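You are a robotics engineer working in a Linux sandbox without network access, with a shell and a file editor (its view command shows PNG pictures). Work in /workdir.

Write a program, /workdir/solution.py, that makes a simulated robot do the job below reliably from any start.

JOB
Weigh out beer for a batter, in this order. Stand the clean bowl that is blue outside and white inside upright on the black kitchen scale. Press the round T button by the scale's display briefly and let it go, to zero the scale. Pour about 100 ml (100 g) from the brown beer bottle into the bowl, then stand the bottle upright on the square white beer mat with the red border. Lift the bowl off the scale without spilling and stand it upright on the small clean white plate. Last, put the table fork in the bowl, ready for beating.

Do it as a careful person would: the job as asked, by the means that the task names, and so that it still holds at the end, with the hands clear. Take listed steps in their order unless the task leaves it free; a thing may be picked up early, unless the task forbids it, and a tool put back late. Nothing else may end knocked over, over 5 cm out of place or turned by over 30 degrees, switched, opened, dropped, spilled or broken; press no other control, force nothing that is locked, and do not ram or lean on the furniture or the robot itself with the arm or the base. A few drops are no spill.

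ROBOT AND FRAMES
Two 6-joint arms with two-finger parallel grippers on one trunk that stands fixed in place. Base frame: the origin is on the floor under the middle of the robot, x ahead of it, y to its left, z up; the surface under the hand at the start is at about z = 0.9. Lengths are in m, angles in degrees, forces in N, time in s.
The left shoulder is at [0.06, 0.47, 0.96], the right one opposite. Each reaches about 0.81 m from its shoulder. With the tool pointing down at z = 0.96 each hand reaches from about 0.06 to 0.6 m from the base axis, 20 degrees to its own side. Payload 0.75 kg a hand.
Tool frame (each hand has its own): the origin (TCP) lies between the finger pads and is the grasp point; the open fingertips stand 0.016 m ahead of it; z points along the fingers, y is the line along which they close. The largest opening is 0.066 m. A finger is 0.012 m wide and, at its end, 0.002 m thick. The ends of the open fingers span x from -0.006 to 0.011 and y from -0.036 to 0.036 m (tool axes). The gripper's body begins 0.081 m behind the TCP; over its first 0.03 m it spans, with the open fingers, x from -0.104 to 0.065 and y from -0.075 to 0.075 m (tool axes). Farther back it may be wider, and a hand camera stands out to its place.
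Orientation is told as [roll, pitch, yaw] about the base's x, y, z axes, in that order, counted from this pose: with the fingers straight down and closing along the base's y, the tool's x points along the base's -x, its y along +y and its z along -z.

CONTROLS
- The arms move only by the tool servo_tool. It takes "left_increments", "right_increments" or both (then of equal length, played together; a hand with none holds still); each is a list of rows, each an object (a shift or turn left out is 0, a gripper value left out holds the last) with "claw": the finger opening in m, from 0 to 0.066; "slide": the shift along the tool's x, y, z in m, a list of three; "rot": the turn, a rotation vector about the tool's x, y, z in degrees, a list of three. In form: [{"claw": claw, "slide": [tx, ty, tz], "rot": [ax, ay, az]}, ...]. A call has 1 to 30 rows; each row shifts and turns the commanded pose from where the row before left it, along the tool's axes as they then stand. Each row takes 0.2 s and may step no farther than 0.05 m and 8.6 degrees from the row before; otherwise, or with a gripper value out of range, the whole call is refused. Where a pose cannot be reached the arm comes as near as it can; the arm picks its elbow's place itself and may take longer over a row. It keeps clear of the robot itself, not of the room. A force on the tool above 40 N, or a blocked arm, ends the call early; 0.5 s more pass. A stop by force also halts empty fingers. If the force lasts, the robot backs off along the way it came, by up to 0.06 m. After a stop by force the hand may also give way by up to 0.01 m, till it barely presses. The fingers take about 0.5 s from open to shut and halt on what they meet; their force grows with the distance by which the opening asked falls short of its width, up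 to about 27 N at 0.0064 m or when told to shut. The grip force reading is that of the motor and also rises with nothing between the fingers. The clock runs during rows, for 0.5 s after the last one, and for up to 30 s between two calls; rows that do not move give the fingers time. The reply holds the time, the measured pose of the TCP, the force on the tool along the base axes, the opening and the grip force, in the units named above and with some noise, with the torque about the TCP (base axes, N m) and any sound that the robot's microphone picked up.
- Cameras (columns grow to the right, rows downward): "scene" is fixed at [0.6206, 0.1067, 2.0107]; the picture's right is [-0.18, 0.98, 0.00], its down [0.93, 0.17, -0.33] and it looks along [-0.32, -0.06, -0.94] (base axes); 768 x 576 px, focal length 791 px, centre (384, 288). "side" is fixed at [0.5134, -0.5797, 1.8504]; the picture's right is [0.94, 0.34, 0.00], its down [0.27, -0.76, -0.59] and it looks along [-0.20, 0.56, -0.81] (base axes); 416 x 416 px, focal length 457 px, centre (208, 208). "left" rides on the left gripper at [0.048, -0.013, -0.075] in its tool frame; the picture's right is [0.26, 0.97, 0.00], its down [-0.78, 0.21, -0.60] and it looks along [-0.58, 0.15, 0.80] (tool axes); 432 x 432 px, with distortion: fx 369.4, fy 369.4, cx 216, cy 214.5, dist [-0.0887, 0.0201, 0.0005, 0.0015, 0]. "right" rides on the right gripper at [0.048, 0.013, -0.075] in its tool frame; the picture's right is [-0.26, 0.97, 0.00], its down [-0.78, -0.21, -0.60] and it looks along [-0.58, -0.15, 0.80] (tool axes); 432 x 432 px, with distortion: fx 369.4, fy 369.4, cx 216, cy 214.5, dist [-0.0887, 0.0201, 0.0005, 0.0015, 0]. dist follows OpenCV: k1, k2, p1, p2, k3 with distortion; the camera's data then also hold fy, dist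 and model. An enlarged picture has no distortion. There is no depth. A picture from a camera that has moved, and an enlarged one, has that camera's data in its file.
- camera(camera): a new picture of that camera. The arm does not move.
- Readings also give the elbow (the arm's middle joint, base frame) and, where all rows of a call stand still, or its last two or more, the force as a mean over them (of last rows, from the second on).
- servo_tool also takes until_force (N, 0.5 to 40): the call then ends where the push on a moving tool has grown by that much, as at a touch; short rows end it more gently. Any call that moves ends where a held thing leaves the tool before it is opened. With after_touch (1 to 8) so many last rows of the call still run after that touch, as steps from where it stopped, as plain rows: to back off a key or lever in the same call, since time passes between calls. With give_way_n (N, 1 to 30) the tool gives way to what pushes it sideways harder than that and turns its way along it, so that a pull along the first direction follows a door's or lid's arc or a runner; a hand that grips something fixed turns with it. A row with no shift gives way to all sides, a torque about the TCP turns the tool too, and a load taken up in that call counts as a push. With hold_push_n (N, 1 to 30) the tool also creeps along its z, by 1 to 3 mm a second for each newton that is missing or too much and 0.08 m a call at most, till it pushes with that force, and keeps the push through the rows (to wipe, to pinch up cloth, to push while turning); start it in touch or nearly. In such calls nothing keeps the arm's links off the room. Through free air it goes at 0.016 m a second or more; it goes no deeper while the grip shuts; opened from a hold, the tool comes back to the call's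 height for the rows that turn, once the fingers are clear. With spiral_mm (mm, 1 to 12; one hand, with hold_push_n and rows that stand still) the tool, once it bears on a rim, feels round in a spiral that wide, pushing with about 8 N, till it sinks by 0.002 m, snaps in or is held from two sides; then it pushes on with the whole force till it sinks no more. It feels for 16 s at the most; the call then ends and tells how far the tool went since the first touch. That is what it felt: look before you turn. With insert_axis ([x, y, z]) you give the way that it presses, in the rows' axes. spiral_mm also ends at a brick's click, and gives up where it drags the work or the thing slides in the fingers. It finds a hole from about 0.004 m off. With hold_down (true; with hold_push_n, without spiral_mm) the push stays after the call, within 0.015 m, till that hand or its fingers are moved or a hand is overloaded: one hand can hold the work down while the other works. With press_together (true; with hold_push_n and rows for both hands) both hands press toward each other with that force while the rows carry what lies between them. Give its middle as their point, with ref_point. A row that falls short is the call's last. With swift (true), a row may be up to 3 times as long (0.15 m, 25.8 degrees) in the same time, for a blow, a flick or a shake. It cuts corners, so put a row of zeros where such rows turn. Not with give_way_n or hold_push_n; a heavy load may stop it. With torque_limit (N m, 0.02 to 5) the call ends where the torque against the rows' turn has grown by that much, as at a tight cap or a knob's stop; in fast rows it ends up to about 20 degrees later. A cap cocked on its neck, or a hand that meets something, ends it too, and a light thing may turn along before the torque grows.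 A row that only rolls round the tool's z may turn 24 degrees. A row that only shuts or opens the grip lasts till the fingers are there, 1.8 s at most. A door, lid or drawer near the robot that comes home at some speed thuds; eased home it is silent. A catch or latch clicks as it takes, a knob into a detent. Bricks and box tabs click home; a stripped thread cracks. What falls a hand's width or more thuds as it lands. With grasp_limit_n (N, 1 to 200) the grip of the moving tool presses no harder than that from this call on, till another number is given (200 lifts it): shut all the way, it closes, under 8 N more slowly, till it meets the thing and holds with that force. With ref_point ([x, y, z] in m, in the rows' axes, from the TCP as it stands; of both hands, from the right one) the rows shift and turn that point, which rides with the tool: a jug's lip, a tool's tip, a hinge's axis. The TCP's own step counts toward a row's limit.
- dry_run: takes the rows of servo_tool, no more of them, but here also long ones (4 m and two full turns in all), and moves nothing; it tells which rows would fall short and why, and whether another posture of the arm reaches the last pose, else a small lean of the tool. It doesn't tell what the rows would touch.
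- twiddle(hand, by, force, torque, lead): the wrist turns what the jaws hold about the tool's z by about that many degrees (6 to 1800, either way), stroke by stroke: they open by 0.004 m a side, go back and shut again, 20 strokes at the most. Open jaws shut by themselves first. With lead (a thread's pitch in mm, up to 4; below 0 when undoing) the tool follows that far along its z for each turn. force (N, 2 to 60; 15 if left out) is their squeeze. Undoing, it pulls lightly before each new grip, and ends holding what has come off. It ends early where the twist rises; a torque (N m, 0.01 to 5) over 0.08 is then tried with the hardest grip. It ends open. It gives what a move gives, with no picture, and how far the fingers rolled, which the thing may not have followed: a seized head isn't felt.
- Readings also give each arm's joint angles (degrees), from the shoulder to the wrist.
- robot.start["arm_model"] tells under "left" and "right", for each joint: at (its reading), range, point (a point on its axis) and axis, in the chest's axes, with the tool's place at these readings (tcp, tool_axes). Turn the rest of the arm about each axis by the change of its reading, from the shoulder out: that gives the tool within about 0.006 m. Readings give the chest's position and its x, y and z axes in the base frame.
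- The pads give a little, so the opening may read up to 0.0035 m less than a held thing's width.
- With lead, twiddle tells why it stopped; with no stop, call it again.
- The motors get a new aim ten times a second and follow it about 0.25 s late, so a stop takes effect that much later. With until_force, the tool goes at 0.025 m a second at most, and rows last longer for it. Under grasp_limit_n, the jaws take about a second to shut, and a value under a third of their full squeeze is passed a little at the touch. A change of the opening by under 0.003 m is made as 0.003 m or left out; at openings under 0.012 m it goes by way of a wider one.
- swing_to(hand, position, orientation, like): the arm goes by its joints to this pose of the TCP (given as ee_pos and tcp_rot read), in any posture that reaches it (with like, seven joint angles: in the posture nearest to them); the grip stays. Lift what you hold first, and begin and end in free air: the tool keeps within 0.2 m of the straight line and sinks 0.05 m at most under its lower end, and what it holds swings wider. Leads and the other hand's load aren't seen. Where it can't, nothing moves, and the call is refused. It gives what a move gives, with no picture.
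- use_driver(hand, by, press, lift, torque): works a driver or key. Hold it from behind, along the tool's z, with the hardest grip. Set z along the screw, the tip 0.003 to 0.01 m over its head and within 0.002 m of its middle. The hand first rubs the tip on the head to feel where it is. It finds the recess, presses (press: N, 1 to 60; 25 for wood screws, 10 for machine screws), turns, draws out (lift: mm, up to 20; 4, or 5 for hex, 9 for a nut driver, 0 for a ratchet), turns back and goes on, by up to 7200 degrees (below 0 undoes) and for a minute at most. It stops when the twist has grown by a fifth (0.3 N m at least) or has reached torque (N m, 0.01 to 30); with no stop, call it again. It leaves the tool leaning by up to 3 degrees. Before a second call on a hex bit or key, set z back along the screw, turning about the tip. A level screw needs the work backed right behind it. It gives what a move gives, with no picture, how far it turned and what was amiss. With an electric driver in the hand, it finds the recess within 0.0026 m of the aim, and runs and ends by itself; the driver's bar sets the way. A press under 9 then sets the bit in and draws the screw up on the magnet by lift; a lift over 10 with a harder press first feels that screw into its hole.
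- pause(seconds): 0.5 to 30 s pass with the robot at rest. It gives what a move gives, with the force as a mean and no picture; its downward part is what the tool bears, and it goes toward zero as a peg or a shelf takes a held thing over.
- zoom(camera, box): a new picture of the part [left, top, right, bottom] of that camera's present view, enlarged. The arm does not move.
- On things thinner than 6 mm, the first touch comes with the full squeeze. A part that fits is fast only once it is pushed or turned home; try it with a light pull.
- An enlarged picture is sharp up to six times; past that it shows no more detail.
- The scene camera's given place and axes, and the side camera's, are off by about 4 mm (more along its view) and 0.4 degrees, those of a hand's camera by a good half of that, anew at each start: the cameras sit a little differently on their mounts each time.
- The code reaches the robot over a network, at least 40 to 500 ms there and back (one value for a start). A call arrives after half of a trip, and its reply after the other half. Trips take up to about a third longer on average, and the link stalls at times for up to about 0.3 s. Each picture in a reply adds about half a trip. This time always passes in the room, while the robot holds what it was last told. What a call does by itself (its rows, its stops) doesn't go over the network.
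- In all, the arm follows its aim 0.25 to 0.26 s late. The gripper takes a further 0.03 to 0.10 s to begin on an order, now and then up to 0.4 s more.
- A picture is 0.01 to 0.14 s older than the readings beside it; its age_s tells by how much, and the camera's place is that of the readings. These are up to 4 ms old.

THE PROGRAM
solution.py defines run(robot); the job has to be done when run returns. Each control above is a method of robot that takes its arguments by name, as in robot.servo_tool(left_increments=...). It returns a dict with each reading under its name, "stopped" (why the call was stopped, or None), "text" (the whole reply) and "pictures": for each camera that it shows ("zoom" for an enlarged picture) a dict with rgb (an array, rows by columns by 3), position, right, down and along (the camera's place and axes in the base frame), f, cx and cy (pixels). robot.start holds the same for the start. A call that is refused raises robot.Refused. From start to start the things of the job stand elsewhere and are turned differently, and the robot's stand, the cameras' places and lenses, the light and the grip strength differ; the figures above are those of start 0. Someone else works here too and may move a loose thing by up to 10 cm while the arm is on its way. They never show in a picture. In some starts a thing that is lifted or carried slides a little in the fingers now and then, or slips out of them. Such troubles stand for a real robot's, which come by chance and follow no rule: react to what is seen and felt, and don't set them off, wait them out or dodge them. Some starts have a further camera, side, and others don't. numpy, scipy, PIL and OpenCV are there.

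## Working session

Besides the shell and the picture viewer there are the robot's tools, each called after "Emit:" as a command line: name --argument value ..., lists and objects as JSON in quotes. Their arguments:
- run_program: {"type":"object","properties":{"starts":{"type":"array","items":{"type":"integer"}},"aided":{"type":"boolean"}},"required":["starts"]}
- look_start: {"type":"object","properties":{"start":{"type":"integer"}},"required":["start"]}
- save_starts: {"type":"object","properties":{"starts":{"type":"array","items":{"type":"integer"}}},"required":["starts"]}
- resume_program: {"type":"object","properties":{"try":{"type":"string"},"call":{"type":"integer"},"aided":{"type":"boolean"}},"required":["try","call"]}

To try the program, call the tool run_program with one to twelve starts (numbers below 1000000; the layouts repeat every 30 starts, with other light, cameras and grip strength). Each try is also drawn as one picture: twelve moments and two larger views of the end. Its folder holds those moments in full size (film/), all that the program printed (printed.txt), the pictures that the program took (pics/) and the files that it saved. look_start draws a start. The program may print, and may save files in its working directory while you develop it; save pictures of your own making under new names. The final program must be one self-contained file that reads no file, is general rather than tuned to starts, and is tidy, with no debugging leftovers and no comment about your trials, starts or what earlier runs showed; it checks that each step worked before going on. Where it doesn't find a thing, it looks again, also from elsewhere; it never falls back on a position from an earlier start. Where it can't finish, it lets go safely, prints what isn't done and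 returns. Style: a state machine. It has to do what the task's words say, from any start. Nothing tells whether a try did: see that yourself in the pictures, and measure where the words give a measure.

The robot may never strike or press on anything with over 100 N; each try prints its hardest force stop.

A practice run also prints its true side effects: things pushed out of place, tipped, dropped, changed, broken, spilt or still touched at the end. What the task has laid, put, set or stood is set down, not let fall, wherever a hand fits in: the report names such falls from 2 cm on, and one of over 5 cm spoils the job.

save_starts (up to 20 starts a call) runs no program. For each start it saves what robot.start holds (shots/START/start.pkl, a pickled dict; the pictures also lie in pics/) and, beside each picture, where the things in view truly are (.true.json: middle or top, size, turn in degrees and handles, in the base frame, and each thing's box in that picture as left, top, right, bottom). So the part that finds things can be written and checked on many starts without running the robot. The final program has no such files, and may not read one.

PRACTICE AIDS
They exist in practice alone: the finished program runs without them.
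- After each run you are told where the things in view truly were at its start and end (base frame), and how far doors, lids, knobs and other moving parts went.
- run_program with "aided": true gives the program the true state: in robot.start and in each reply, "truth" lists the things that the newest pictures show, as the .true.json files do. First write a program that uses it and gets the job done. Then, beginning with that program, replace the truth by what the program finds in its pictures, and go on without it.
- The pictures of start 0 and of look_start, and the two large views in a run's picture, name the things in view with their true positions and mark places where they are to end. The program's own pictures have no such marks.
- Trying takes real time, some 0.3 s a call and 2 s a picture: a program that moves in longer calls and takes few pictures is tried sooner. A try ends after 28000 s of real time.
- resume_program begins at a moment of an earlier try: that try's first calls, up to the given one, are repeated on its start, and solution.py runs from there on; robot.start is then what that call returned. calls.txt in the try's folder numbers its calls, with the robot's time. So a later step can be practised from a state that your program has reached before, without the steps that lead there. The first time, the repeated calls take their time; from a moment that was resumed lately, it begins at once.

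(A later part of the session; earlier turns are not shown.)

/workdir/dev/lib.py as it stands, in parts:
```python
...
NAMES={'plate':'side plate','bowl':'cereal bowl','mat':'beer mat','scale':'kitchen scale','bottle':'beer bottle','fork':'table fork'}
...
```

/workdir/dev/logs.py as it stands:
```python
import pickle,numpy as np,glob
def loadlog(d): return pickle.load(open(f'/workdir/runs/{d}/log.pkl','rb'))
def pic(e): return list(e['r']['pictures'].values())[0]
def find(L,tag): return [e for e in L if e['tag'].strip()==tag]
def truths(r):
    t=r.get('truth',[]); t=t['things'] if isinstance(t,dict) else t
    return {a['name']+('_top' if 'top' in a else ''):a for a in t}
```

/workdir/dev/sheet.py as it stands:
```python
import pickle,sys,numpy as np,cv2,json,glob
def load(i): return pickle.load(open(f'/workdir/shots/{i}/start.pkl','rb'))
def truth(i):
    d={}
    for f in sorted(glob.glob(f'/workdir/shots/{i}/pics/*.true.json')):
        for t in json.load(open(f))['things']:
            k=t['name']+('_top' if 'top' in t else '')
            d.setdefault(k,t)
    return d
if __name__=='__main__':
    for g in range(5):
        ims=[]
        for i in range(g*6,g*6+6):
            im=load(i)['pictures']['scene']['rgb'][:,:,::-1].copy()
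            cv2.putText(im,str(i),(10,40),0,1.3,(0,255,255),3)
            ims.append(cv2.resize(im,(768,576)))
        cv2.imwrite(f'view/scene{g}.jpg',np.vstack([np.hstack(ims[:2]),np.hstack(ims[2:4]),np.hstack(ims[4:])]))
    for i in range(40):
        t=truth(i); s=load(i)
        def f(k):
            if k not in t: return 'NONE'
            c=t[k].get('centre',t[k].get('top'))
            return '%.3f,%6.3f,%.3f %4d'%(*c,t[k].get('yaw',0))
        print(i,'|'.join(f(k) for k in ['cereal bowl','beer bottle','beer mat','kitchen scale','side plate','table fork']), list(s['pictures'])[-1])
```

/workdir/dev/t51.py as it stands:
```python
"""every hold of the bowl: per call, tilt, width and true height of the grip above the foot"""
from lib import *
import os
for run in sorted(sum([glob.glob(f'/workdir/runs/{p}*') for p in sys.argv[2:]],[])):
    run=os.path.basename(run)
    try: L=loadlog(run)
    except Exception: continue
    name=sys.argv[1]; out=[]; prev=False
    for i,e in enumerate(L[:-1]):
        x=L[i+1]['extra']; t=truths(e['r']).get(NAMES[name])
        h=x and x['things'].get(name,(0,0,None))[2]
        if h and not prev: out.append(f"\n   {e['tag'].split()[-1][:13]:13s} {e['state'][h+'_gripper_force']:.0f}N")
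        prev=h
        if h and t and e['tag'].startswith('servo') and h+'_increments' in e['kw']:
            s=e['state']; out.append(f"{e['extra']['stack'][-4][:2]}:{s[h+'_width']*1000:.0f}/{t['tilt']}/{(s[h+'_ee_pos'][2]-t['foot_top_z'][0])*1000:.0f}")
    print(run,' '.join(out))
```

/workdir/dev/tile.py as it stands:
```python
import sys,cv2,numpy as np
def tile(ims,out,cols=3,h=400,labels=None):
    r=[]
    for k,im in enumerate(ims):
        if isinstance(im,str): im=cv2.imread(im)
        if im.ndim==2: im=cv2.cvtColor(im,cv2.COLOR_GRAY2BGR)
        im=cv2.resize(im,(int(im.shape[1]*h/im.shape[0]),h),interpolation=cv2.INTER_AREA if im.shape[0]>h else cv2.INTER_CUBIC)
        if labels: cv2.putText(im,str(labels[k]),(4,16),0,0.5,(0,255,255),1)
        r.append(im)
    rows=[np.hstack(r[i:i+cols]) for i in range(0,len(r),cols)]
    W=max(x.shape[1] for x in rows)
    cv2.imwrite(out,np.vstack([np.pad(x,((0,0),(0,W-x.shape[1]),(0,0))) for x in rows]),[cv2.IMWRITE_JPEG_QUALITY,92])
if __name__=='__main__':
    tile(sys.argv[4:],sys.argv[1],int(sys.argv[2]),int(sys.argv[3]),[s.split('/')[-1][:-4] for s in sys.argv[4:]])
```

Emit:
run_program --starts '[42,43,45,39,27,52,53,54,55,56,57,58]' --aided true

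```text
start 42: the program ran to its end; ended at 438 s after 241 calls; force stops 0; side effects: none; picture: runs/016_start42/film.png
truly, at the start (base frame, m): cereal bowl middle [0.29, 0.056, 0.934], turned 87.0 degrees; kitchen scale pan top [0.428, -0.14, 0.918], turned -90.0 degrees; kitchen scale tare button middle [0.324, -0.195, 0.919], slid to -0.0 (shut 0.0, open 0.002); beer bottle middle [0.541, 0.054, 1.004], turned 148.0 degrees; beer mat middle [0.314, 0.204, 0.901], turned -4.0 degrees; side plate top [0.42, -0.34, 0.906], turned -90.0 degrees; table fork middle [0.272, -0.366, 0.907], turned 104.0 degrees; kitchen scale middle [0.41, -0.14, 0.909], turned -90.0 degrees; sink plug middle [0.365, 0.58, 0.913], turned -90.0 degrees; side plate middle [0.42, -0.34, 0.91], turned -90.0 degrees; spoon middle [0.375, 0.75, 0.909], turned -78.0 degrees
truly, at the end (base frame, m): cereal bowl middle [0.422, -0.337, 0.94], turned 20.0 degrees; kitchen scale pan top [0.428, -0.14, 0.918], turned -90.0 degrees; kitchen scale tare button middle [0.324, -0.195, 0.919], slid to -0.0 (shut 0.0, open 0.002); beer bottle middle [0.313, 0.204, 1.005], turned 150.0 degrees; beer mat middle [0.314, 0.204, 0.901], turned -4.0 degrees; side plate top [0.42, -0.34, 0.906], turned -90.0 degrees; table fork middle [0.456, -0.38, 0.963], turned 130.0 degrees; spoon middle [0.375, 0.75, 0.909], turned -78.0 degrees; dish brush middle [0.371, -0.805, 0.916], turned 0.0 degrees; sink plug middle [0.365, 0.58, 0.913], turned -90.0 degrees
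truly, parts that move: kitchen scale tare button slides from 0 (shut) to 2 (open) mm: -0 at the start, -0 to -0 on the way, -0 at the end; sprayer plunger slides from 0 (shut) to 85 (open) mm: 0 at the start, 0 to 0 on the way, 0 at the end; dishwasher power button slides from 0 (shut) to 2 (open) mm: -0 at the start, -0 to -0 on the way, -0 at the end; dishwasher program dial turns from 0 (shut) to 240 (open) degrees: 0 at the start, 0 to 0 on the way, 0 at the end; soap pump slides from 0 (shut) to 11 (open) mm: -0 at the start, -0 to -0 on the way, -0 at the end; dishwasher start button slides from 0 (shut) to 2 (open) mm: -0 at the start, -0 to -0 on the way, -0 at the end

start 43: the program ran to its end; ended at 334 s after 265 calls; force stops 0; side effects: none; picture: runs/016_start43/film.png
truly, at the start (base frame, m): cereal bowl middle [0.427, 0.113, 0.934], turned -169.0 degrees; kitchen scale pan top [0.428, -0.09, 0.918], turned -90.0 degrees; kitchen scale tare button middle [0.324, -0.145, 0.919], slid to -0.0 (shut 0.0, open 0.002); beer bottle middle [0.576, 0.124, 1.004], turned -90.0 degrees; beer mat middle [0.298, 0.368, 0.901], turned 7.0 degrees; side plate top [0.42, -0.29, 0.906], turned -90.0 degrees; table fork middle [0.28, -0.336, 0.907], turned 99.0 degrees; kitchen scale middle [0.41, -0.09, 0.909], turned -90.0 degrees; side plate middle [0.42, -0.29, 0.91], turned -90.0 degrees
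truly, at the end (base frame, m): cereal bowl middle [0.423, -0.29, 0.94], turned 154.0 degrees; kitchen scale pan top [0.428, -0.09, 0.918], turned -90.0 degrees; kitchen scale tare button middle [0.324, -0.145, 0.919], slid to -0.0 (shut 0.0, open 0.002); beer bottle middle [0.303, 0.365, 1.005], turned -68.0 degrees; beer mat middle [0.298, 0.368, 0.901], turned 7.0 degrees; side plate top [0.42, -0.29, 0.906], turned -90.0 degrees; table fork middle [0.45, -0.336, 0.964], turned 120.0 degrees; dish brush middle [0.371, -0.755, 0.916], turned 0.0 degrees
truly, parts that move: kitchen scale tare button slides from 0 (shut) to 2 (open) mm: -0 at the start, -0 to -0 on the way, -0 at the end; mixer tap spout turns from 0 (shut) to 60 (open) degrees: 24 at the start, 24 to 24 on the way, 24 at the end; dishwasher start button slides from 0 (shut) to 2 (open) mm: -0 at the start, -0 to -0 on the way, -0 at the end; sprayer plunger slides from 0 (shut) to 85 (open) mm: 0 at the start, 0 to 0 on the way, 0 at the end

start 45: the program ran to its end; ended at 383 s after 307 calls; force stops 0; side effects: none; picture: runs/016_start45/film.png
truly, at the start (base frame, m): cereal bowl middle [0.407, 0.136, 0.934], turned -178.0 degrees; kitchen scale pan top [0.428, -0.04, 0.918], turned -90.0 degrees; kitchen scale tare button middle [0.324, -0.095, 0.919], slid to -0.0 (shut 0.0, open 0.002); beer bottle middle [0.544, 0.113, 1.004], turned 51.0 degrees; beer mat middle [0.364, 0.324, 0.902], turned -110.0 degrees; side plate top [0.42, -0.24, 0.906], turned -90.0 degrees; table fork middle [0.252, -0.258, 0.907], turned 85.0 degrees; kitchen scale middle [0.41, -0.04, 0.909], turned -90.0 degrees; side plate middle [0.42, -0.24, 0.91], turned -90.0 degrees
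truly, at the end (base frame, m): cereal bowl middle [0.421, -0.237, 0.94], turned 131.0 degrees; kitchen scale pan top [0.428, -0.04, 0.918], turned -90.0 degrees; kitchen scale tare button middle [0.324, -0.095, 0.919], slid to -0.0 (shut 0.0, open 0.002); beer bottle middle [0.361, 0.32, 1.006], turned 82.0 degrees; beer mat middle [0.366, 0.323, 0.902], turned -110.0 degrees; side plate top [0.42, -0.24, 0.906], turned -90.0 degrees; table fork middle [0.439, -0.29, 0.964], turned 110.0 degrees; sink plug middle [0.365, 0.68, 0.913], turned -90.0 degrees; dish brush middle [0.371, -0.705, 0.916], turned 0.0 degrees; spoon middle [0.375, 0.85, 0.909], turned -78.0 degrees
truly, parts that move: kitchen scale tare button slides from 0 (shut) to 2 (open) mm: -0 at the start, -0 to -0 on the way, -0 at the end; relief valve slides from 0 (shut) to 8 (open) mm: -0 at the start, -0 to -0 on the way, -0 at the end; sprayer plunger slides from 0 (shut) to 85 (open) mm: 0 at the start, 0 to 0 on the way, 0 at the end; soap pump slides from 0 (shut) to 11 (open) mm: -0 at the start, -0 to -0 on the way, -0 at the end; mixer tap spout turns from 0 (shut) to 60 (open) degrees: 24 at the start, 24 to 24 on the way, 24 at the end; dishwasher start button slides from 0 (shut) to 2 (open) mm: -0 at the start, -0 to -0 on the way, -0 at the end; thumb lever turns from 0 (shut) to 14 (open) degrees: -0 at the start, -0 to -0 on the way, -0 at the end

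start 39: the program ran to its end; ended at 357 s after 273 calls; force stops 0; side effects: none; picture: runs/016_start39/film.png
truly, at the start (base frame, m): cereal bowl middle [0.337, 0.168, 0.934], turned 154.0 degrees; kitchen scale pan top [0.428, -0.04, 0.918], turned -90.0 degrees; kitchen scale tare button middle [0.324, -0.095, 0.919], slid to -0.0 (shut 0.0, open 0.002); beer bottle middle [0.497, 0.123, 1.004], turned 68.0 degrees; beer mat middle [0.372, 0.38, 0.902], turned 159.0 degrees; side plate top [0.42, -0.24, 0.906], turned -90.0 degrees; table fork middle [0.255, -0.172, 0.907], turned -84.0 degrees; kitchen scale middle [0.41, -0.04, 0.909], turned -90.0 degrees; dish brush middle [0.371, -0.705, 0.916], turned 0.0 degrees; side plate middle [0.42, -0.24, 0.91], turned -90.0 degrees; relief valve middle [0.628, -0.513, 0.96], slid to -0.0 (shut 0.0, open 0.008); sprayer plunger middle [0.615, -0.529, 0.928], slid to 0.0 (shut 0.0, open 0.085); sprayer pump head middle [0.639, -0.422, 0.945], turned -5.0 degrees; funnel middle [0.605, -0.665, 0.962], turned -90.0 degrees; thumb lever middle [0.661, -0.53, 0.912], turned to -0.0 degrees (shut 0.0, open 14.0)
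truly, at the end (base frame, m): cereal bowl middle [0.421, -0.24, 0.94], turned 114.0 degrees; kitchen scale pan top [0.428, -0.04, 0.918], turned -90.0 degrees; kitchen scale tare button middle [0.324, -0.095, 0.919], slid to -0.0 (shut 0.0, open 0.002); beer bottle middle [0.372, 0.378, 1.006], turned 95.0 degrees; beer mat middle [0.374, 0.38, 0.902], turned 159.0 degrees; side plate top [0.42, -0.24, 0.906], turned -90.0 degrees; table fork middle [0.447, -0.198, 0.964], turned -120.0 degrees; dish brush middle [0.371, -0.705, 0.916], turned 0.0 degrees
truly, parts that move: kitchen scale tare button slides from 0 (shut) to 2 (open) mm: -0 at the start, -0 to -0 on the way, -0 at the end; relief valve slides from 0 (shut) to 8 (open) mm: -0 at the start, -0 to -0 on the way, -0 at the end; sprayer plunger slides from 0 (shut) to 85 (open) mm: 0 at the start, 0 to 0 on the way, 0 at the end; thumb lever turns from 0 (shut) to 14 (open) degrees: -0 at the start, -0 to -0 on the way, -0 at the end; soap pump slides from 0 (shut) to 11 (open) mm: -0 at the start, -0 to -0 on the way, -0 at the end; dishwasher start button slides from 0 (shut) to 2 (open) mm: -0 at the start, -0 to -0 on the way, -0 at the end

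start 27: the program ran to its end; ended at 310 s after 229 calls; force stops 0; side effects: none; picture: runs/016_start27/film.png
truly, at the start (base frame, m): cereal bowl middle [0.351, 0.202, 0.934], turned -128.0 degrees; kitchen scale pan top [0.428, -0.04, 0.918], turned -90.0 degrees; kitchen scale tare button middle [0.324, -0.095, 0.919], slid to -0.0 (shut 0.0, open 0.002); beer bottle middle [0.535, 0.126, 1.004], turned -58.0 degrees; beer mat middle [0.345, 0.428, 0.901], turned 28.0 degrees; side plate top [0.42, -0.24, 0.906], turned -90.0 degrees; table fork middle [0.258, -0.26, 0.907], turned -101.0 degrees; dish brush middle [0.371, -0.705, 0.916], turned 0.0 degrees; side plate middle [0.42, -0.24, 0.91], turned -90.0 degrees; kitchen scale middle [0.41, -0.04, 0.909], turned -90.0 degrees; relief valve middle [0.628, -0.513, 0.96], slid to -0.0 (shut 0.0, open 0.008); sprayer plunger middle [0.615, -0.529, 0.928], slid to 0.0 (shut 0.0, open 0.085); sprayer pump head middle [0.639, -0.422, 0.945], turned -5.0 degrees; funnel middle [0.605, -0.665, 0.962], turned -90.0 degrees; patterned tumbler middle [0.652, 0.109, 0.946], turned -78.0 degrees; thumb lever middle [0.661, -0.53, 0.912], turned to -0.0 degrees (shut 0.0, open 14.0)
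truly, at the end (base frame, m): cereal bowl middle [0.419, -0.239, 0.94], turned 177.0 degrees; kitchen scale pan top [0.428, -0.04, 0.918], turned -90.0 degrees; kitchen scale tare button middle [0.324, -0.095, 0.919], slid to -0.0 (shut 0.0, open 0.002); beer bottle middle [0.341, 0.421, 1.005], turned -3.0 degrees; beer mat middle [0.345, 0.428, 0.901], turned 28.0 degrees; side plate top [0.42, -0.24, 0.906], turned -90.0 degrees; table fork middle [0.453, -0.201, 0.964], turned -132.0 degrees; dish brush middle [0.371, -0.705, 0.916], turned 0.0 degrees
truly, parts that move: kitchen scale tare button slides from 0 (shut) to 2 (open) mm: -0 at the start, -0 to -0 on the way, -0 at the end; relief valve slides from 0 (shut) to 8 (open) mm: -0 at the start, -0 to -0 on the way, -0 at the end; sprayer plunger slides from 0 (shut) to 85 (open) mm: 0 at the start, 0 to 0 on the way, 0 at the end; thumb lever turns from 0 (shut) to 14 (open) degrees: -0 at the start, -0 to -0 on the way, -0 at the end; soap pump slides from 0 (shut) to 11 (open) mm: -0 at the start, -0 to -0 on the way, -0 at the end; dishwasher start button slides from 0 (shut) to 2 (open) mm: -0 at the start, -0 to -0 on the way, -0 at the end; dishwasher door turns from 0 (shut) to 88 (open) degrees: -0 at the start, -0 to -0 on the way, -0 at the end

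start 52: the program ran to its end; ended at 346 s after 269 calls; force stops 0; side effects: none; picture: runs/016_start52/film.png
truly, at the start (base frame, m): cereal bowl middle [0.334, 0.196, 0.934], turned -69.0 degrees; kitchen scale pan top [0.428, -0.04, 0.918], turned -90.0 degrees; kitchen scale tare button middle [0.324, -0.095, 0.919], slid to -0.0 (shut 0.0, open 0.002); beer bottle middle [0.515, 0.154, 1.004], turned -106.0 degrees; beer mat middle [0.312, 0.404, 0.901], turned -157.0 degrees; side plate top [0.42, -0.24, 0.906], turned -90.0 degrees; table fork middle [0.249, -0.239, 0.907], turned -89.0 degrees; dish brush middle [0.371, -0.705, 0.916], turned 0.0 degrees; side plate middle [0.42, -0.24, 0.91], turned -90.0 degrees; kitchen scale middle [0.41, -0.04, 0.909], turned -90.0 degrees; relief valve middle [0.628, -0.513, 0.96], slid to -0.0 (shut 0.0, open 0.008); sprayer plunger middle [0.615, -0.529, 0.928], slid to 0.0 (shut 0.0, open 0.085); sprayer pump head middle [0.639, -0.422, 0.945], turned -5.0 degrees; funnel middle [0.605, -0.665, 0.962], turned -90.0 degrees; thumb lever middle [0.661, -0.53, 0.912], turned to -0.0 degrees (shut 0.0, open 14.0); patterned tumbler middle [0.652, 0.109, 0.946], turned -78.0 degrees
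truly, at the end (base frame, m): cereal bowl middle [0.421, -0.24, 0.94], turned -110.0 degrees; kitchen scale pan top [0.428, -0.04, 0.918], turned -90.0 degrees; kitchen scale tare button middle [0.324, -0.095, 0.919], slid to -0.0 (shut 0.0, open 0.002); beer bottle middle [0.302, 0.399, 1.005], turned -78.0 degrees; beer mat middle [0.312, 0.404, 0.901], turned -157.0 degrees; side plate top [0.42, -0.24, 0.906], turned -90.0 degrees; table fork middle [0.448, -0.193, 0.963], turned -119.0 degrees; dish brush middle [0.371, -0.705, 0.916], turned 0.0 degrees
truly, parts that move: kitchen scale tare button slides from 0 (shut) to 2 (open) mm: -0 at the start, -0 to -0 on the way, -0 at the end; relief valve slides from 0 (shut) to 8 (open) mm: -0 at the start, -0 to -0 on the way, -0 at the end; sprayer plunger slides from 0 (shut) to 85 (open) mm: 0 at the start, 0 to 0 on the way, 0 at the end; thumb lever turns from 0 (shut) to 14 (open) degrees: -0 at the start, -0 to -0 on the way, -0 at the end; dishwasher start button slides from 0 (shut) to 2 (open) mm: -0 at the start, -0 to -0 on the way, -0 at the end

start 53: the program ran to its end; ended at 322 s after 239 calls; force stops 0; side effects: none; picture: runs/016_start53/film.png
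truly, at the start (base frame, m): cereal bowl middle [0.311, 0.165, 0.934], turned -89.0 degrees; kitchen scale pan top [0.428, -0.09, 0.918], turned -90.0 degrees; kitchen scale tare button middle [0.324, -0.145, 0.919], slid to -0.0 (shut 0.0, open 0.002); beer bottle middle [0.513, 0.133, 1.004], turned -144.0 degrees; beer mat middle [0.357, 0.334, 0.901], turned -22.0 degrees; side plate top [0.42, -0.29, 0.906], turned -90.0 degrees; table fork middle [0.267, -0.308, 0.907], turned -78.0 degrees; kitchen scale middle [0.41, -0.09, 0.909], turned -90.0 degrees; side plate middle [0.42, -0.29, 0.91], turned -90.0 degrees
truly, at the end (base frame, m): cereal bowl middle [0.419, -0.287, 0.94], turned -120.0 degrees; kitchen scale pan top [0.428, -0.09, 0.918], turned -90.0 degrees; kitchen scale tare button middle [0.324, -0.145, 0.919], slid to -0.0 (shut 0.0, open 0.002); beer bottle middle [0.358, 0.334, 1.005], turned -119.0 degrees; beer mat middle [0.357, 0.334, 0.901], turned -22.0 degrees; side plate top [0.42, -0.29, 0.906], turned -90.0 degrees; table fork middle [0.437, -0.236, 0.963], turned -109.0 degrees; sink plug middle [0.365, 0.63, 0.913], turned -90.0 degrees; dish brush middle [0.371, -0.755, 0.916], turned 0.0 degrees
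truly, parts that move: kitchen scale tare button slides from 0 (shut) to 2 (open) mm: -0 at the start, -0 to -0 on the way, -0 at the end; dishwasher start button slides from 0 (shut) to 2 (open) mm: -0 at the start, -0 to -0 on the way, -0 at the end; sprayer plunger slides from 0 (shut) to 85 (open) mm: 0 at the start, 0 to 0 on the way, 0 at the end; dishwasher door turns from 0 (shut) to 88 (open) degrees: -0 at the start, -0 to -0 on the way, -0 at the end

start 54: the program ran to its end; ended at 326 s after 236 calls; force stops 0; side effects: none; picture: runs/016_start54/film.png
truly, at the start (base frame, m): cereal bowl middle [0.323, 0.211, 0.934], turned -132.0 degrees; kitchen scale pan top [0.428, -0.04, 0.918], turned -90.0 degrees; kitchen scale tare button middle [0.324, -0.095, 0.919], slid to -0.0 (shut 0.0, open 0.002); beer bottle middle [0.491, 0.098, 1.004], turned 177.0 degrees; beer mat middle [0.345, 0.442, 0.901], turned 138.0 degrees; side plate top [0.408, -0.258, 0.906], turned -88.0 degrees; table fork middle [0.248, -0.182, 0.907], turned -89.0 degrees; side plate middle [0.408, -0.258, 0.91], turned -88.0 degrees; dish brush middle [0.371, -0.705, 0.916], turned 0.0 degrees; kitchen scale middle [0.41, -0.04, 0.909], turned -90.0 degrees; relief valve middle [0.628, -0.513, 0.96], slid to -0.0 (shut 0.0, open 0.008); sprayer plunger middle [0.615, -0.529, 0.928], slid to 0.0 (shut 0.0, open 0.085); sprayer pump head middle [0.639, -0.422, 0.945], turned -5.0 degrees; funnel middle [0.605, -0.665, 0.962], turned -90.0 degrees; patterned tumbler middle [0.652, 0.109, 0.946], turned -78.0 degrees; thumb lever middle [0.661, -0.53, 0.912], turned to -0.0 degrees (shut 0.0, open 14.0)
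truly, at the end (base frame, m): cereal bowl middle [0.409, -0.256, 0.94], turned 172.0 degrees; kitchen scale pan top [0.428, -0.04, 0.918], turned -90.0 degrees; kitchen scale tare button middle [0.324, -0.095, 0.919], slid to -0.0 (shut 0.0, open 0.002); beer bottle middle [0.339, 0.433, 1.005], turned -122.0 degrees; beer mat middle [0.345, 0.442, 0.901], turned 138.0 degrees; side plate top [0.408, -0.258, 0.906], turned -88.0 degrees; table fork middle [0.446, -0.214, 0.964], turned -131.0 degrees; sink plug middle [0.365, 0.68, 0.913], turned -90.0 degrees; dish brush middle [0.371, -0.705, 0.916], turned 0.0 degrees; spoon middle [0.375, 0.85, 0.909], turned -78.0 degrees
truly, parts that move: kitchen scale tare button slides from 0 (shut) to 2 (open) mm: -0 at the start, -0 to -0 on the way, -0 at the end; relief valve slides from 0 (shut) to 8 (open) mm: -0 at the start, -0 to -0 on the way, -0 at the end; sprayer plunger slides from 0 (shut) to 85 (open) mm: 0 at the start, 0 to 0 on the way, 0 at the end; thumb lever turns from 0 (shut) to 14 (open) degrees: -0 at the start, -0 to -0 on the way, -0 at the end; soap pump slides from 0 (shut) to 11 (open) mm: -0 at the start, -0 to -0 on the way, -0 at the end; dishwasher start button slides from 0 (shut) to 2 (open) mm: -0 at the start, -0 to -0 on the way, -0 at the end

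start 55: the program ran to its end; ended at 340 s after 231 calls; force stops 0; side effects: none; picture: runs/016_start55/film.png
truly, at the start (base frame, m): cereal bowl middle [0.308, 0.162, 0.934], turned 97.0 degrees; kitchen scale pan top [0.428, -0.04, 0.918], turned -90.0 degrees; kitchen scale tare button middle [0.324, -0.095, 0.919], slid to -0.0 (shut 0.0, open 0.002); beer bottle middle [0.506, 0.132, 1.004], turned -94.0 degrees; beer mat middle [0.308, 0.36, 0.901], turned 137.0 degrees; side plate top [0.42, -0.24, 0.906], turned -90.0 degrees; table fork middle [0.28, -0.219, 0.907], turned -90.0 degrees; kitchen scale middle [0.41, -0.04, 0.909], turned -90.0 degrees; dish brush middle [0.371, -0.705, 0.916], turned 0.0 degrees; side plate middle [0.42, -0.24, 0.91], turned -90.0 degrees; relief valve middle [0.628, -0.513, 0.96], slid to -0.0 (shut 0.0, open 0.008); sprayer plunger middle [0.615, -0.529, 0.928], slid to 0.0 (shut 0.0, open 0.085); sprayer pump head middle [0.639, -0.422, 0.945], turned -5.0 degrees; funnel middle [0.605, -0.665, 0.962], turned -90.0 degrees; thumb lever middle [0.661, -0.53, 0.912], turned to -0.0 degrees (shut 0.0, open 14.0)
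truly, at the end (base frame, m): cereal bowl middle [0.42, -0.24, 0.94], turned 58.0 degrees; kitchen scale pan top [0.428, -0.04, 0.918], turned -90.0 degrees; kitchen scale tare button middle [0.324, -0.095, 0.919], slid to -0.0 (shut 0.0, open 0.002); beer bottle middle [0.311, 0.357, 1.005], turned -68.0 degrees; beer mat middle [0.308, 0.36, 0.901], turned 137.0 degrees; side plate top [0.42, -0.24, 0.906], turned -90.0 degrees; table fork middle [0.437, -0.188, 0.964], turned -109.0 degrees; sink plug middle [0.365, 0.68, 0.913], turned -90.0 degrees; spoon middle [0.375, 0.85, 0.909], turned -78.0 degrees; dish brush middle [0.371, -0.705, 0.916], turned 0.0 degrees
truly, parts that move: kitchen scale tare button slides from 0 (shut) to 2 (open) mm: -0 at the start, -0 to -0 on the way, -0 at the end; relief valve slides from 0 (shut) to 8 (open) mm: -0 at the start, -0 to -0 on the way, -0 at the end; sprayer plunger slides from 0 (shut) to 85 (open) mm: 0 at the start, 0 to 0 on the way, 0 at the end; thumb lever turns from 0 (shut) to 14 (open) degrees: -0 at the start, -0 to -0 on the way, -0 at the end; soap pump slides from 0 (shut) to 11 (open) mm: -0 at the start, -0 to -0 on the way, -0 at the end; dishwasher start button slides from 0 (shut) to 2 (open) mm: -0 at the start, -0 to -0 on the way, -0 at the end

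start 56: the program ran to its end; ended at 386 s after 278 calls; force stops 0; side effects: none; picture: runs/016_start56/film.png
truly, at the start (base frame, m): cereal bowl middle [0.37, 0.128, 0.934], turned 89.0 degrees; kitchen scale pan top [0.428, -0.09, 0.918], turned -90.0 degrees; kitchen scale tare button middle [0.324, -0.145, 0.919], slid to -0.0 (shut 0.0, open 0.002); beer bottle middle [0.51, 0.134, 1.004], turned -155.0 degrees; beer mat middle [0.313, 0.279, 0.901], turned 4.0 degrees; side plate top [0.42, -0.29, 0.906], turned -90.0 degrees; table fork middle [0.28, -0.269, 0.907], turned -90.0 degrees; kitchen scale middle [0.41, -0.09, 0.909], turned -90.0 degrees; side plate middle [0.42, -0.29, 0.91], turned -90.0 degrees
truly, at the end (base frame, m): cereal bowl middle [0.422, -0.288, 0.94], turned 38.0 degrees; kitchen scale pan top [0.428, -0.09, 0.918], turned -90.0 degrees; kitchen scale tare button middle [0.324, -0.145, 0.919], slid to -0.0 (shut 0.0, open 0.002); beer bottle middle [0.315, 0.276, 1.005], turned -147.0 degrees; beer mat middle [0.313, 0.279, 0.901], turned 4.0 degrees; side plate top [0.42, -0.29, 0.906], turned -90.0 degrees; table fork middle [0.448, -0.244, 0.964], turned -119.0 degrees; sink plug middle [0.365, 0.63, 0.913], turned -90.0 degrees; spoon middle [0.375, 0.8, 0.909], turned -78.0 degrees; dish brush middle [0.371, -0.755, 0.916], turned 0.0 degrees
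truly, parts that move: kitchen scale tare button slides from 0 (shut) to 2 (open) mm: -0 at the start, -0 to -0 on the way, -0 at the end; dishwasher start button slides from 0 (shut) to 2 (open) mm: -0 at the start, -0 to -0 on the way, -0 at the end; sprayer plunger slides from 0 (shut) to 85 (open) mm: 0 at the start, 0 to 0 on the way, 0 at the end

start 57: the program ran to its end; ended at 358 s after 228 calls; force stops 0; side effects: none; picture: runs/016_start57/film.png
truly, at the start (base frame, m): cereal bowl middle [0.351, 0.202, 0.934], turned -128.0 degrees; kitchen scale pan top [0.428, -0.04, 0.918], turned -90.0 degrees; kitchen scale tare button middle [0.324, -0.095, 0.919], slid to -0.0 (shut 0.0, open 0.002); beer bottle middle [0.535, 0.126, 1.004], turned -58.0 degrees; beer mat middle [0.345, 0.428, 0.901], turned 28.0 degrees; side plate top [0.42, -0.24, 0.906], turned -90.0 degrees; table fork middle [0.258, -0.26, 0.907], turned -101.0 degrees; dish brush middle [0.371, -0.705, 0.916], turned 0.0 degrees; side plate middle [0.42, -0.24, 0.91], turned -90.0 degrees; relief valve middle [0.628, -0.513, 0.96], slid to -0.0 (shut 0.0, open 0.008); kitchen scale middle [0.41, -0.04, 0.909], turned -90.0 degrees; sprayer plunger middle [0.615, -0.529, 0.928], slid to 0.0 (shut 0.0, open 0.085); sprayer pump head middle [0.639, -0.422, 0.945], turned -5.0 degrees; funnel middle [0.605, -0.665, 0.962], turned -90.0 degrees; thumb lever middle [0.661, -0.53, 0.912], turned to -0.0 degrees (shut 0.0, open 14.0)
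truly, at the end (base frame, m): cereal bowl middle [0.42, -0.24, 0.94], turned 176.0 degrees; kitchen scale pan top [0.428, -0.04, 0.918], turned -90.0 degrees; kitchen scale tare button middle [0.324, -0.095, 0.919], slid to -0.0 (shut 0.0, open 0.002); beer bottle middle [0.348, 0.422, 1.005], turned -11.0 degrees; beer mat middle [0.345, 0.428, 0.901], turned 28.0 degrees; side plate top [0.42, -0.24, 0.906], turned -90.0 degrees; table fork middle [0.453, -0.202, 0.964], turned -131.0 degrees; dish brush middle [0.371, -0.705, 0.916], turned 0.0 degrees
truly, parts that move: kitchen scale tare button slides from 0 (shut) to 2 (open) mm: -0 at the start, -0 to -0 on the way, -0 at the end; relief valve slides from 0 (shut) to 8 (open) mm: -0 at the start, -0 to -0 on the way, -0 at the end; sprayer plunger slides from 0 (shut) to 85 (open) mm: 0 at the start, 0 to 0 on the way, 0 at the end; thumb lever turns from 0 (shut) to 14 (open) degrees: -0 at the start, -0 to -0 on the way, -0 at the end; soap pump slides from 0 (shut) to 11 (open) mm: -0 at the start, -0 to -0 on the way, -0 at the end; dishwasher start button slides from 0 (shut) to 2 (open) mm: -0 at the start, -0 to -0 on the way, -0 at the end; dishwasher door turns from 0 (shut) to 88 (open) degrees: -0 at the start, -0 to -0 on the way, -0 at the end

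start 58: the program ran to its end; ended at 360 s after 259 calls; force stops 0; side effects: none; picture: runs/016_start58/film.png
truly, at the start (base frame, m): cereal bowl middle [0.422, 0.164, 0.934], turned -169.0 degrees; kitchen scale pan top [0.428, -0.04, 0.918], turned -90.0 degrees; kitchen scale tare button middle [0.324, -0.095, 0.919], slid to -0.0 (shut 0.0, open 0.002); beer bottle middle [0.576, 0.174, 1.004], turned -90.0 degrees; beer mat middle [0.319, 0.424, 0.901], turned -178.0 degrees; side plate top [0.42, -0.24, 0.906], turned -90.0 degrees; table fork middle [0.26, -0.201, 0.907], turned -89.0 degrees; dish brush middle [0.371, -0.705, 0.916], turned 0.0 degrees; kitchen scale middle [0.41, -0.04, 0.909], turned -90.0 degrees; side plate middle [0.42, -0.24, 0.91], turned -90.0 degrees; relief valve middle [0.628, -0.513, 0.96], slid to -0.0 (shut 0.0, open 0.008); sprayer plunger middle [0.615, -0.529, 0.928], slid to 0.0 (shut 0.0, open 0.085); sprayer pump head middle [0.639, -0.422, 0.945], turned -5.0 degrees; funnel middle [0.605, -0.665, 0.962], turned -90.0 degrees; patterned tumbler middle [0.652, 0.109, 0.946], turned -78.0 degrees; thumb lever middle [0.661, -0.53, 0.912], turned to -0.0 degrees (shut 0.0, open 14.0)
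truly, at the end (base frame, m): cereal bowl middle [0.418, -0.238, 0.94], turned 141.0 degrees; kitchen scale pan top [0.428, -0.04, 0.918], turned -90.0 degrees; kitchen scale tare button middle [0.324, -0.095, 0.919], slid to -0.0 (shut 0.0, open 0.002); beer bottle middle [0.316, 0.419, 1.005], turned -60.0 degrees; beer mat middle [0.319, 0.424, 0.901], turned -178.0 degrees; side plate top [0.42, -0.24, 0.906], turned -90.0 degrees; table fork middle [0.446, -0.194, 0.964], turned -120.0 degrees; dish brush middle [0.371, -0.705, 0.916], turned 0.0 degrees
truly, parts that move: kitchen scale tare button slides from 0 (shut) to 2 (open) mm: -0 at the start, -0 to -0 on the way, -0 at the end; relief valve slides from 0 (shut) to 8 (open) mm: -0 at the start, -0 to -0 on the way, -0 at the end; sprayer plunger slides from 0 (shut) to 85 (open) mm: 0 at the start, 0 to 0 on the way, 0 at the end; thumb lever turns from 0 (shut) to 14 (open) degrees: -0 at the start, -0 to -0 on the way, -0 at the end; dishwasher start button slides from 0 (shut) to 2 (open) mm: -0 at the start, -0 to -0 on the way, -0 at the end; dishwasher door turns from 0 (shut) to 88 (open) degrees: -0 at the start, -0 to -0 on the way, -0 at the end
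```

```bash
cd /workdir/dev; export OMP_NUM_THREADS=1 OPENBLAS_NUM_THREADS=1; cat sum.sh; bash sum.sh 016; python3 t51.py bowl 016
```

```text
cd /workdir/runs; for d in $1_*; do f=$d/out.txt; [ -f $f ] || f=$d/printed.txt; echo "== $d: $(grep -c . $f) lines: $(tail -1 $f | cut -c1-30)"; grep -B1 trouble $f | grep -v '^--' | tr -s ' ' | paste -sd'|' | grep .; done
== 016_start27: 10 lines: Done. The scale showed 97 g of
== 016_start39: 12 lines: Done. The scale showed 99 g of
 54.7 s bowl to scale| 91.7 s trouble: the bowl has slid in the fingers
== 016_start42: 10 lines: Done. The scale showed 101 g o
== 016_start43: 12 lines: Done. The scale showed 99 g of
 119.4 s pour| 143.1 s trouble: the bottle has slid in the fingers
== 016_start45: 14 lines: Done. The scale showed 99 g of
 128.3 s pour| 153.9 s trouble: the bottle has slid in the fingers| 307.3 s fork to bowl| 337.1 s trouble: the fork is no longer in the hand
== 016_start52: 12 lines: Done. The scale showed 98 g of
 123.9 s pour| 150.5 s trouble: the bottle has slid in the fingers
== 016_start53: 10 lines: Done. The scale showed 98 g of
== 016_start54: 10 lines: Done. The scale showed 101 g o
== 016_start55: 10 lines: Done. The scale showed 98 g of
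== 016_start56: 12 lines: Done. The scale showed 97 g of
 152.0 s pour| 173.9 s trouble: the bottle is no longer in the hand
== 016_start57: 10 lines: Done. The scale showed 102 g o
== 016_start58: 12 lines: Done. The scale showed 100 g o
 281.9 s fork to bowl| 303.7 s trouble: the fork is not where it was
016_start27 
   bowl_to_scale 33N ta:10/0/46 mo:10/0/46 tr:10/0/44 mo:10/0/43 mo:10/1/44 se:10/1/44 
   bowl_to_plate 33N ta:10/0/45 mo:10/0/46 se:10/1/45 tr:10/1/48 mo:10/0/48 mo:10/1/48 se:9/1/48
016_start39 
   bowl_to_scale 29N ta:10/1/47 mo:17/20/109 mo:17/20/107 mo:17/17/98 mo:15/11/85 mo:13/6/68 mo:11/2/51 mo:10/4/52 se:10/4/52 
   bowl_to_scale 29N ta:10/1/46 mo:10/1/47 se:10/0/44 tr:10/0/45 mo:10/0/46 mo:10/0/44 se:10/0/45 
   bowl_to_plate 29N ta:9/0/43 mo:9/1/45 se:9/0/44 tr:9/1/46 mo:9/2/47 se:9/1/45 mo:9/1/44 se:9/1/44
016_start42 
   bowl_to_scale 26N ta:10/1/50 mo:10/1/51 se:10/1/50 tr:10/1/50 mo:10/2/51 mo:10/2/50 se:10/2/50 
   bowl_to_plate 25N ta:9/1/48 mo:8/2/51 se:8/2/49 tr:8/1/48 mo:8/1/49 se:8/1/49 mo:8/1/50 se:8/1/50
016_start43 
   bowl_to_scale 33N ta:9/1/50 mo:9/2/52 tr:9/0/46 mo:9/0/46 mo:9/1/46 se:9/1/46 
   bowl_to_plate 33N ta:10/1/49 mo:10/1/49 se:10/1/49 tr:10/1/53 mo:10/1/52 se:10/2/53 mo:10/2/52 se:10/2/52
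016_start45 
   bowl_to_scale 33N ta:8/0/45 mo:8/1/46 se:8/0/44 tr:8/0/45 se:8/0/45 mo:8/0/45 mo:8/1/45 se:8/1/45 
   bowl_to_plate 33N ta:9/1/43 mo:9/1/43 se:9/1/42 tr:8/3/49 mo:8/2/47 se:8/3/49 mo:8/2/47 se:8/2/47
016_start52 
   bowl_to_scale 33N ta:9/1/45 mo:9/0/44 tr:9/0/44 se:9/0/45 mo:9/1/47 mo:9/1/44 se:9/1/44 
   bowl_to_plate 33N ta:10/2/47 mo:10/1/48 se:10/3/49 tr:9/2/49 mo:9/2/49 se:9/1/47 mo:9/1/46 se:9/1/46
016_start53 
   bowl_to_scale 24N ta:10/2/45 mo:10/1/45 se:10/2/46 tr:10/1/45 se:10/1/46 mo:10/1/46 mo:10/1/44 se:10/1/44 
   bowl_to_plate 24N ta:9/0/49 mo:9/0/50 tr:9/0/49 mo:9/0/49 mo:8/1/49 se:8/1/49
016_start54 
   bowl_to_scale 33N ta:10/0/50 mo:10/0/50 tr:9/0/49 tr:9/0/48 mo:9/0/49 se:9/1/50 mo:9/1/49 se:9/1/49 
   bowl_to_plate 33N ta:9/1/50 mo:9/0/50 se:9/2/50 tr:9/2/57 mo:9/2/58 se:9/1/56 mo:9/2/54 se:9/2/54
016_start55 
   bowl_to_scale 32N ta:9/0/44 mo:9/1/46 se:9/0/44 tr:10/0/44 mo:10/0/44 mo:9/0/45 se:9/0/44 
   bowl_to_plate 33N ta:10/1/48 mo:10/1/48 se:10/1/47 tr:10/1/51 mo:10/1/53 mo:10/1/50 se:10/1/50
016_start56 
   bowl_to_scale 33N ta:10/2/49 mo:10/2/50 tr:10/7/50 mo:10/7/50 mo:10/8/50 se:10/8/50 
   bowl_to_plate 32N ta:9/2/50 mo:9/2/49 se:9/2/49 tr:8/3/53 mo:8/3/52 mo:8/2/51 se:8/2/51
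016_start57 
   bowl_to_scale 26N ta:10/0/46 mo:10/0/46 tr:10/0/43 mo:10/0/44 mo:10/1/44 se:10/1/44 
   bowl_to_plate 26N ta:10/1/48 mo:10/1/47 tr:10/0/51 mo:10/0/51 mo:10/2/51 se:10/2/51
016_start58 
   bowl_to_scale 31N ta:10/2/50 mo:10/2/51 se:10/2/51 tr:10/1/50 se:10/0/50 mo:9/1/52 mo:9/1/50 se:9/1/50 
   bowl_to_plate 31N ta:10/1/47 mo:10/1/48 se:10/1/47 tr:10/0/49 mo:10/1/50 mo:10/1/50 se:10/1/50
```

```bash
cd /workdir/dev; export OMP_NUM_THREADS=1 OPENBLAS_NUM_THREADS=1; python3 t51.py bottle 016 | cut -c1-330; cat > t58.py <<'EOF'
from lib import *
L=loadlog(sys.argv[1]); a,b=float(sys.argv[2]),float(sys.argv[3]); n=sys.argv[4]
for i,e in enumerate(L):
    s=e['state']
    if not a<=s['time_s']<=b: continue
    x=e['extra']; t=truths(e['r']).get(NAMES[n]); est=x and x['things'].get(n)
    print(i,f"{s['time_s']:.1f}",e['tag'][:10],'/'.join(x['stack'][-6:-3]) if x else '',f"T{np.round(t['centre'],3) if t else ''} {t['tilt'] if t else ''} {t['yaw'] if t else ''} E{np.round(est[1],3) if est else ''}",s['left_width'],s['right_width'],(e['r'].get('stopped') or '')[:30],e['r'].get('heard',''))
EOF
python3 t58.py 016_start56 165 200 bottle
```

```text
016_start27 
   pour          33N ta:57/0/87 mo:57/0/88 se:57/0/88 tr:57/1/89 mo:57/1/89 ti:56/49/93 ti:56/52/91 ti:56/55/88 ti:56/58/85 ti:56/61/83 ti:56/64/80 ti:56/67/77 ti:56/70/74 ti:56/72/71 ti:56/75/68 ti:56/76/66 ti:56/77/64 ti:56/79/63 ti:56/80/61 ti:56/81/59 ti:56/83/58 ti:56/84/56 ti:56/85/54 ti:56/87/53 ti:56/88/50 ti:56/89/49 ti
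016_start39 
   pour          29N ta:58/0/90 mo:58/0/91 se:58/0/91 tr:58/0/90 mo:58/1/91 ti:58/49/90 ti:58/52/87 ti:58/55/85 ti:58/58/82 ti:58/61/80 ti:58/65/76 ti:58/67/73 ti:58/70/70 ti:58/72/67 ti:58/75/64 ti:58/76/62 ti:58/78/60 ti:58/80/58 ti:58/81/56 ti:58/82/54 ti:58/83/53 ti:58/84/51 ti:58/86/48 ti:58/87/47 ti:58/88/46 ti:58/89/43 ti
016_start42 
   pour          25N ta:58/0/95 mo:58/0/95 se:58/1/96 tr:57/1/95 mo:57/1/95 ti:57/50/98 ti:57/53/96 ti:57/56/95 ti:57/59/92 ti:57/62/89 ti:57/65/85 ti:57/68/82 ti:57/71/79 ti:57/73/76 ti:57/75/74 ti:57/77/72 ti:57/79/69 ti:57/80/67 ti:57/81/66 ti:57/82/64 ti:57/83/63 ti:57/85/61 ti:57/86/59 ti:57/87/57 ti:57/89/55 ti:57/90/54 ti
016_start43 
   pour          34N ta:57/0/84 mo:56/1/120 mo:56/1/119 se:56/1/119 
   pour          33N ta:57/0/84 mo:57/1/85 se:57/1/84 tr:57/1/83 mo:57/1/83 ti:57/49/82 ti:57/52/80 ti:57/55/77 ti:57/58/76 ti:57/61/73 ti:57/65/69 ti:57/67/66 ti:57/71/62 ti:57/73/59 ti:57/74/57 ti:57/77/54 ti:57/78/52 ti:57/79/51 ti:57/81/48 ti:57/82/47 ti:57/83/45 ti:57/84/43 ti:57/86/41 ti:57/87/40 ti:57/88/38 ti:57/89/36 ti
016_start45 
   pour          33N ta:57/0/83 mo:55/2/122 se:55/3/123 mo:55/3/123 se:55/3/123 
   pour          33N ta:56/0/87 mo:56/0/87 se:56/1/87 tr:56/0/85 mo:56/0/84 ti:56/49/82 ti:56/52/80 ti:56/55/77 ti:56/58/75 ti:56/61/72 ti:56/64/68 ti:56/67/65 ti:56/70/61 ti:56/73/58 ti:56/75/55 ti:56/76/53 ti:56/78/51 ti:56/79/50 ti:56/80/48 ti:56/81/47 ti:56/83/44 ti:56/84/42 ti:56/85/41 ti:56/87/38 ti:56/88/36 ti:56/89/34 ti
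016_start52 
   pour          33N ta:56/0/87 mo:47/1/137 se:47/1/137 se:47/1/137 mo:47/1/137 se:47/1/137 
   pour          33N ta:56/0/89 mo:56/1/87 se:56/0/87 tr:56/0/93 mo:56/1/93 ti:56/50/89 ti:56/53/87 ti:56/56/84 ti:56/59/82 ti:56/62/79 ti:56/65/76 ti:56/67/72 ti:56/71/68 ti:56/73/64 ti:56/75/62 ti:56/77/59 ti:56/78/58 ti:56/80/55 ti:56/81/53 ti:56/82/51 ti:56/84/49 ti:56/85/48 ti:56/86/46 ti:56/87/44 ti:56/89/42 ti:56/90/39 ti
016_start53 
   pour          24N ta:58/1/95 mo:58/1/95 se:58/0/95 tr:58/1/94 mo:58/1/94 ti:59/49/89 ti:59/52/86 ti:59/55/85 ti:59/58/81 ti:59/61/78 ti:59/64/75 ti:59/67/72 ti:58/71/68 ti:58/73/65 ti:58/75/62 ti:58/76/60 ti:58/78/58 ti:58/79/56 ti:58/81/54 ti:58/82/52 ti:58/83/50 ti:58/84/49 ti:58/86/47 ti:58/87/45 ti:58/88/43 ti:58/89/41 ti
016_start54 
   pour          33N ta:58/0/87 mo:58/0/89 se:58/1/88 tr:58/1/90 mo:58/2/90 ti:58/49/85 ti:58/53/82 ti:58/55/79 ti:58/58/77 ti:58/61/74 ti:58/64/71 ti:58/67/67 ti:58/70/64 ti:58/73/60 ti:58/75/58 ti:58/77/56 ti:58/78/54 ti:58/80/52 ti:58/81/50 ti:58/82/48 ti:58/83/46 ti:58/84/44 ti:58/86/43 ti:58/87/41 ti:58/88/39 ti:58/89/37 ti
016_start55 
   pour          33N ta:58/0/88 mo:58/0/88 tr:58/0/88 mo:58/1/88 ti:58/49/84 ti:58/52/82 ti:58/55/78 ti:58/58/75 ti:58/61/73 ti:58/64/70 ti:58/67/66 ti:58/70/62 ti:58/73/59 ti:58/75/56 ti:58/76/54 ti:58/78/52 ti:58/79/50 ti:58/81/49 ti:58/82/47 ti:58/83/45 ti:58/85/43 ti:58/86/41 ti:58/87/39 ti:58/88/37 ti:58/89/35 ti:58/90/35 t
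016_start56 
   pour          33N ta:57/0/87 mo:57/1/87 
   pour          33N ta:57/0/89 mo:57/1/89 se:57/1/88 tr:57/1/87 mo:57/0/87 ti:57/49/81 ti:57/52/77 ti:57/55/75 ti:57/58/73 ti:57/60/70 ti:56/63/68 ti:56/67/64 ti:56/69/60 ti:56/72/57 ti:56/74/54 ti:56/76/52 ti:56/77/49 ti:56/78/48 ti:56/80/47 ti:56/81/44 ti:56/82/43 ti:56/84/41 ti:56/85/39 ti:56/86/37 ti:56/88/35 ti:56/88/33 ti
016_start57 
   pour          26N ta:57/0/89 mo:57/0/89 se:57/1/91 tr:57/1/91 mo:57/2/91 ti:57/49/93 ti:57/52/91 ti:57/55/88 ti:57/58/86 ti:56/61/84 ti:56/64/81 ti:56/67/78 ti:56/70/74 ti:56/72/71 ti:56/74/69 ti:56/76/67 ti:56/77/65 ti:56/79/63 ti:56/80/62 ti:56/81/59 ti:56/83/58 ti:56/84/55 ti:56/85/54 ti:56/86/52 ti:56/88/51 ti:56/89/49 ti
016_start58 
   pour          31N ta:58/0/88 mo:58/1/90 se:58/1/89 tr:58/4/91 mo:58/1/90 ti:58/49/87 ti:58/52/84 ti:58/55/81 ti:58/58/79 ti:58/61/76 ti:58/64/72 ti:58/67/69 ti:58/70/65 ti:58/73/62 ti:58/75/59 ti:58/76/58 ti:58/78/55 ti:58/79/54 ti:58/81/50 ti:58/82/50 ti:58/83/47 ti:58/84/45 ti:58/86/43 ti:58/87/42 ti:58/88/40 ti:58/89/38 ti
82 165.4 servo_tool take_bottle/take/settle T[0.51  0.134 1.004] 0 -155.0 E[0.515 0.133 0.9  ] 0.0659 0.0659  
83 166.8 servo_tool take/go/move T[0.51  0.134 1.004] 0 -155.0 E[0.515 0.133 0.9  ] 0.0659 0.0659  
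84 168.4 servo_tool pour/take_bottle/take T[0.511 0.133 1.004] 0 -155.0 E[0.515 0.133 0.9  ] 0.0572 0.0659  
85 170.3 servo_tool lift/shift/move T[0.511 0.133 1.046] 1 -155.0 E[0.515 0.132 0.9  ] 0.0572 0.0659  
86 170.3 zoom scene lift/has_slid/measure_held T[0.511 0.133 1.046] 1 -155.0 E[0.514 0.133 0.942] 0.0572 0.0659  
87 170.3 zoom side  lift/has_slid/measure_held T[0.511 0.133 1.046] 1 -155.0 E[0.514 0.133 0.944] 0.0572 0.0659  
88 170.3 camera lef lift/has_slid/measure_held T[0.511 0.133 1.046] 1 -155.0 E[0.513 0.132 0.944] 0.0572 0.0659  
89 173.9 servo_tool run/pour/travel T[0.463 0.083 1.004] 0 -174.0 E[0.512 0.131 0.943] 0.0 0.0659 stopped in row 8 (left hand):  
90 175.3 servo_tool attempt/recover/let_go T[0.463 0.084 1.004] 0 -174.0 E[0.415 0.059 0.9  ] 0.0659 0.0659  
91 176.3 servo_tool attempt/recover/let_go T[0.463 0.084 1.004] 0 -174.0 E[0.415 0.059 0.9  ] 0.0659 0.0659  
92 176.3 zoom scene confirm/<genexpr>/spots T[0.463 0.084 1.004] 0 -174.0 E[0.415 0.059 0.9  ] 0.0659 0.0659  
93 176.3 zoom scene confirm/<genexpr>/spots T[0.463 0.084 1.004] 0 -174.0 E[0.415 0.059 0.9  ] 0.0659 0.0659  
94 176.3 zoom scene confirm/<genexpr>/spots T[0.463 0.084 1.004] 0 -174.0 E[0.438 0.06  0.9  ] 0.0659 0.0659  
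95 176.3 zoom scene confirm/<genexpr>/spots T[0.463 0.084 1.004] 0 -174.0 E[0.438 0.06  0.9  ] 0.0659 0.0659  
96 176.3 zoom scene confirm/<genexpr>/spots T[0.463 0.084 1.004] 0 -174.0 E[0.438 0.06  0.9  ] 0.0659 0.0659  
97 176.3 zoom side  confirm/<genexpr>/spots T[0.463 0.084 1.004] 0 -174.0 E[0.438 0.06  0.9  ] 0.0659 0.0659  
98 180.0 swing_to p attempt/recover/park T[0.463 0.084 1.004] 0 -174.0 E[0.467 0.081 0.9  ] 0.0659 0.0659  
99 187.0 servo_tool recover/park/travel T[0.463 0.084 1.004] 0 -174.0 E[0.467 0.081 0.9  ] 0.0659 0.0659  
100 188.4 servo_tool recover/park/travel T[0.463 0.084 1.004] 0 -174.0 E[0.467 0.081 0.9  ] 0.0659 0.0659  
101 188.4 zoom scene confirm/<genexpr>/spots T[0.463 0.084 1.004] 0 -174.0 E[0.467 0.081 0.9  ] 0.0659 0.0659  
102 188.4 zoom scene confirm/<genexpr>/spots T[0.463 0.084 1.004] 0 -174.0 E[0.467 0.081 0.9  ] 0.0659 0.0659  
103 188.4 zoom scene confirm/<genexpr>/spots T[0.463 0.084 1.004] 0 -174.0 E[0.467 0.081 0.9  ] 0.0659 0.0659  
104 188.4 zoom scene confirm/<genexpr>/spots T[0.463 0.084 1.004] 0 -174.0 E[0.467 0.081 0.9  ] 0.0659 0.0659  
105 188.4 zoom scene confirm/<genexpr>/spots T[0.463 0.084 1.004] 0 -174.0 E[0.467 0.081 0.9  ] 0.0659 0.0659  
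106 188.4 zoom scene confirm/<genexpr>/spots T[0.463 0.084 1.004] 0 -174.0 E[0.466 0.084 0.9  ] 0.0659 0.0659  
107 188.4 zoom scene confirm/<genexpr>/spots T[0.463 0.084 1.004] 0 -174.0 E[0.466 0.084 0.9  ] 0.0659 0.0659  
108 198.2 servo_tool pour/take_bottle/travel T[0.463 0.084 1.004] 0 -174.0 E[0.466 0.085 0.9  ] 0.0659 0.0659  
109 199.6 servo_tool pour/take_bottle/travel T[0.463 0.084 1.004] 0 -174.0 E[0.466 0.085 0.9  ] 0.0659 0.0659  
```

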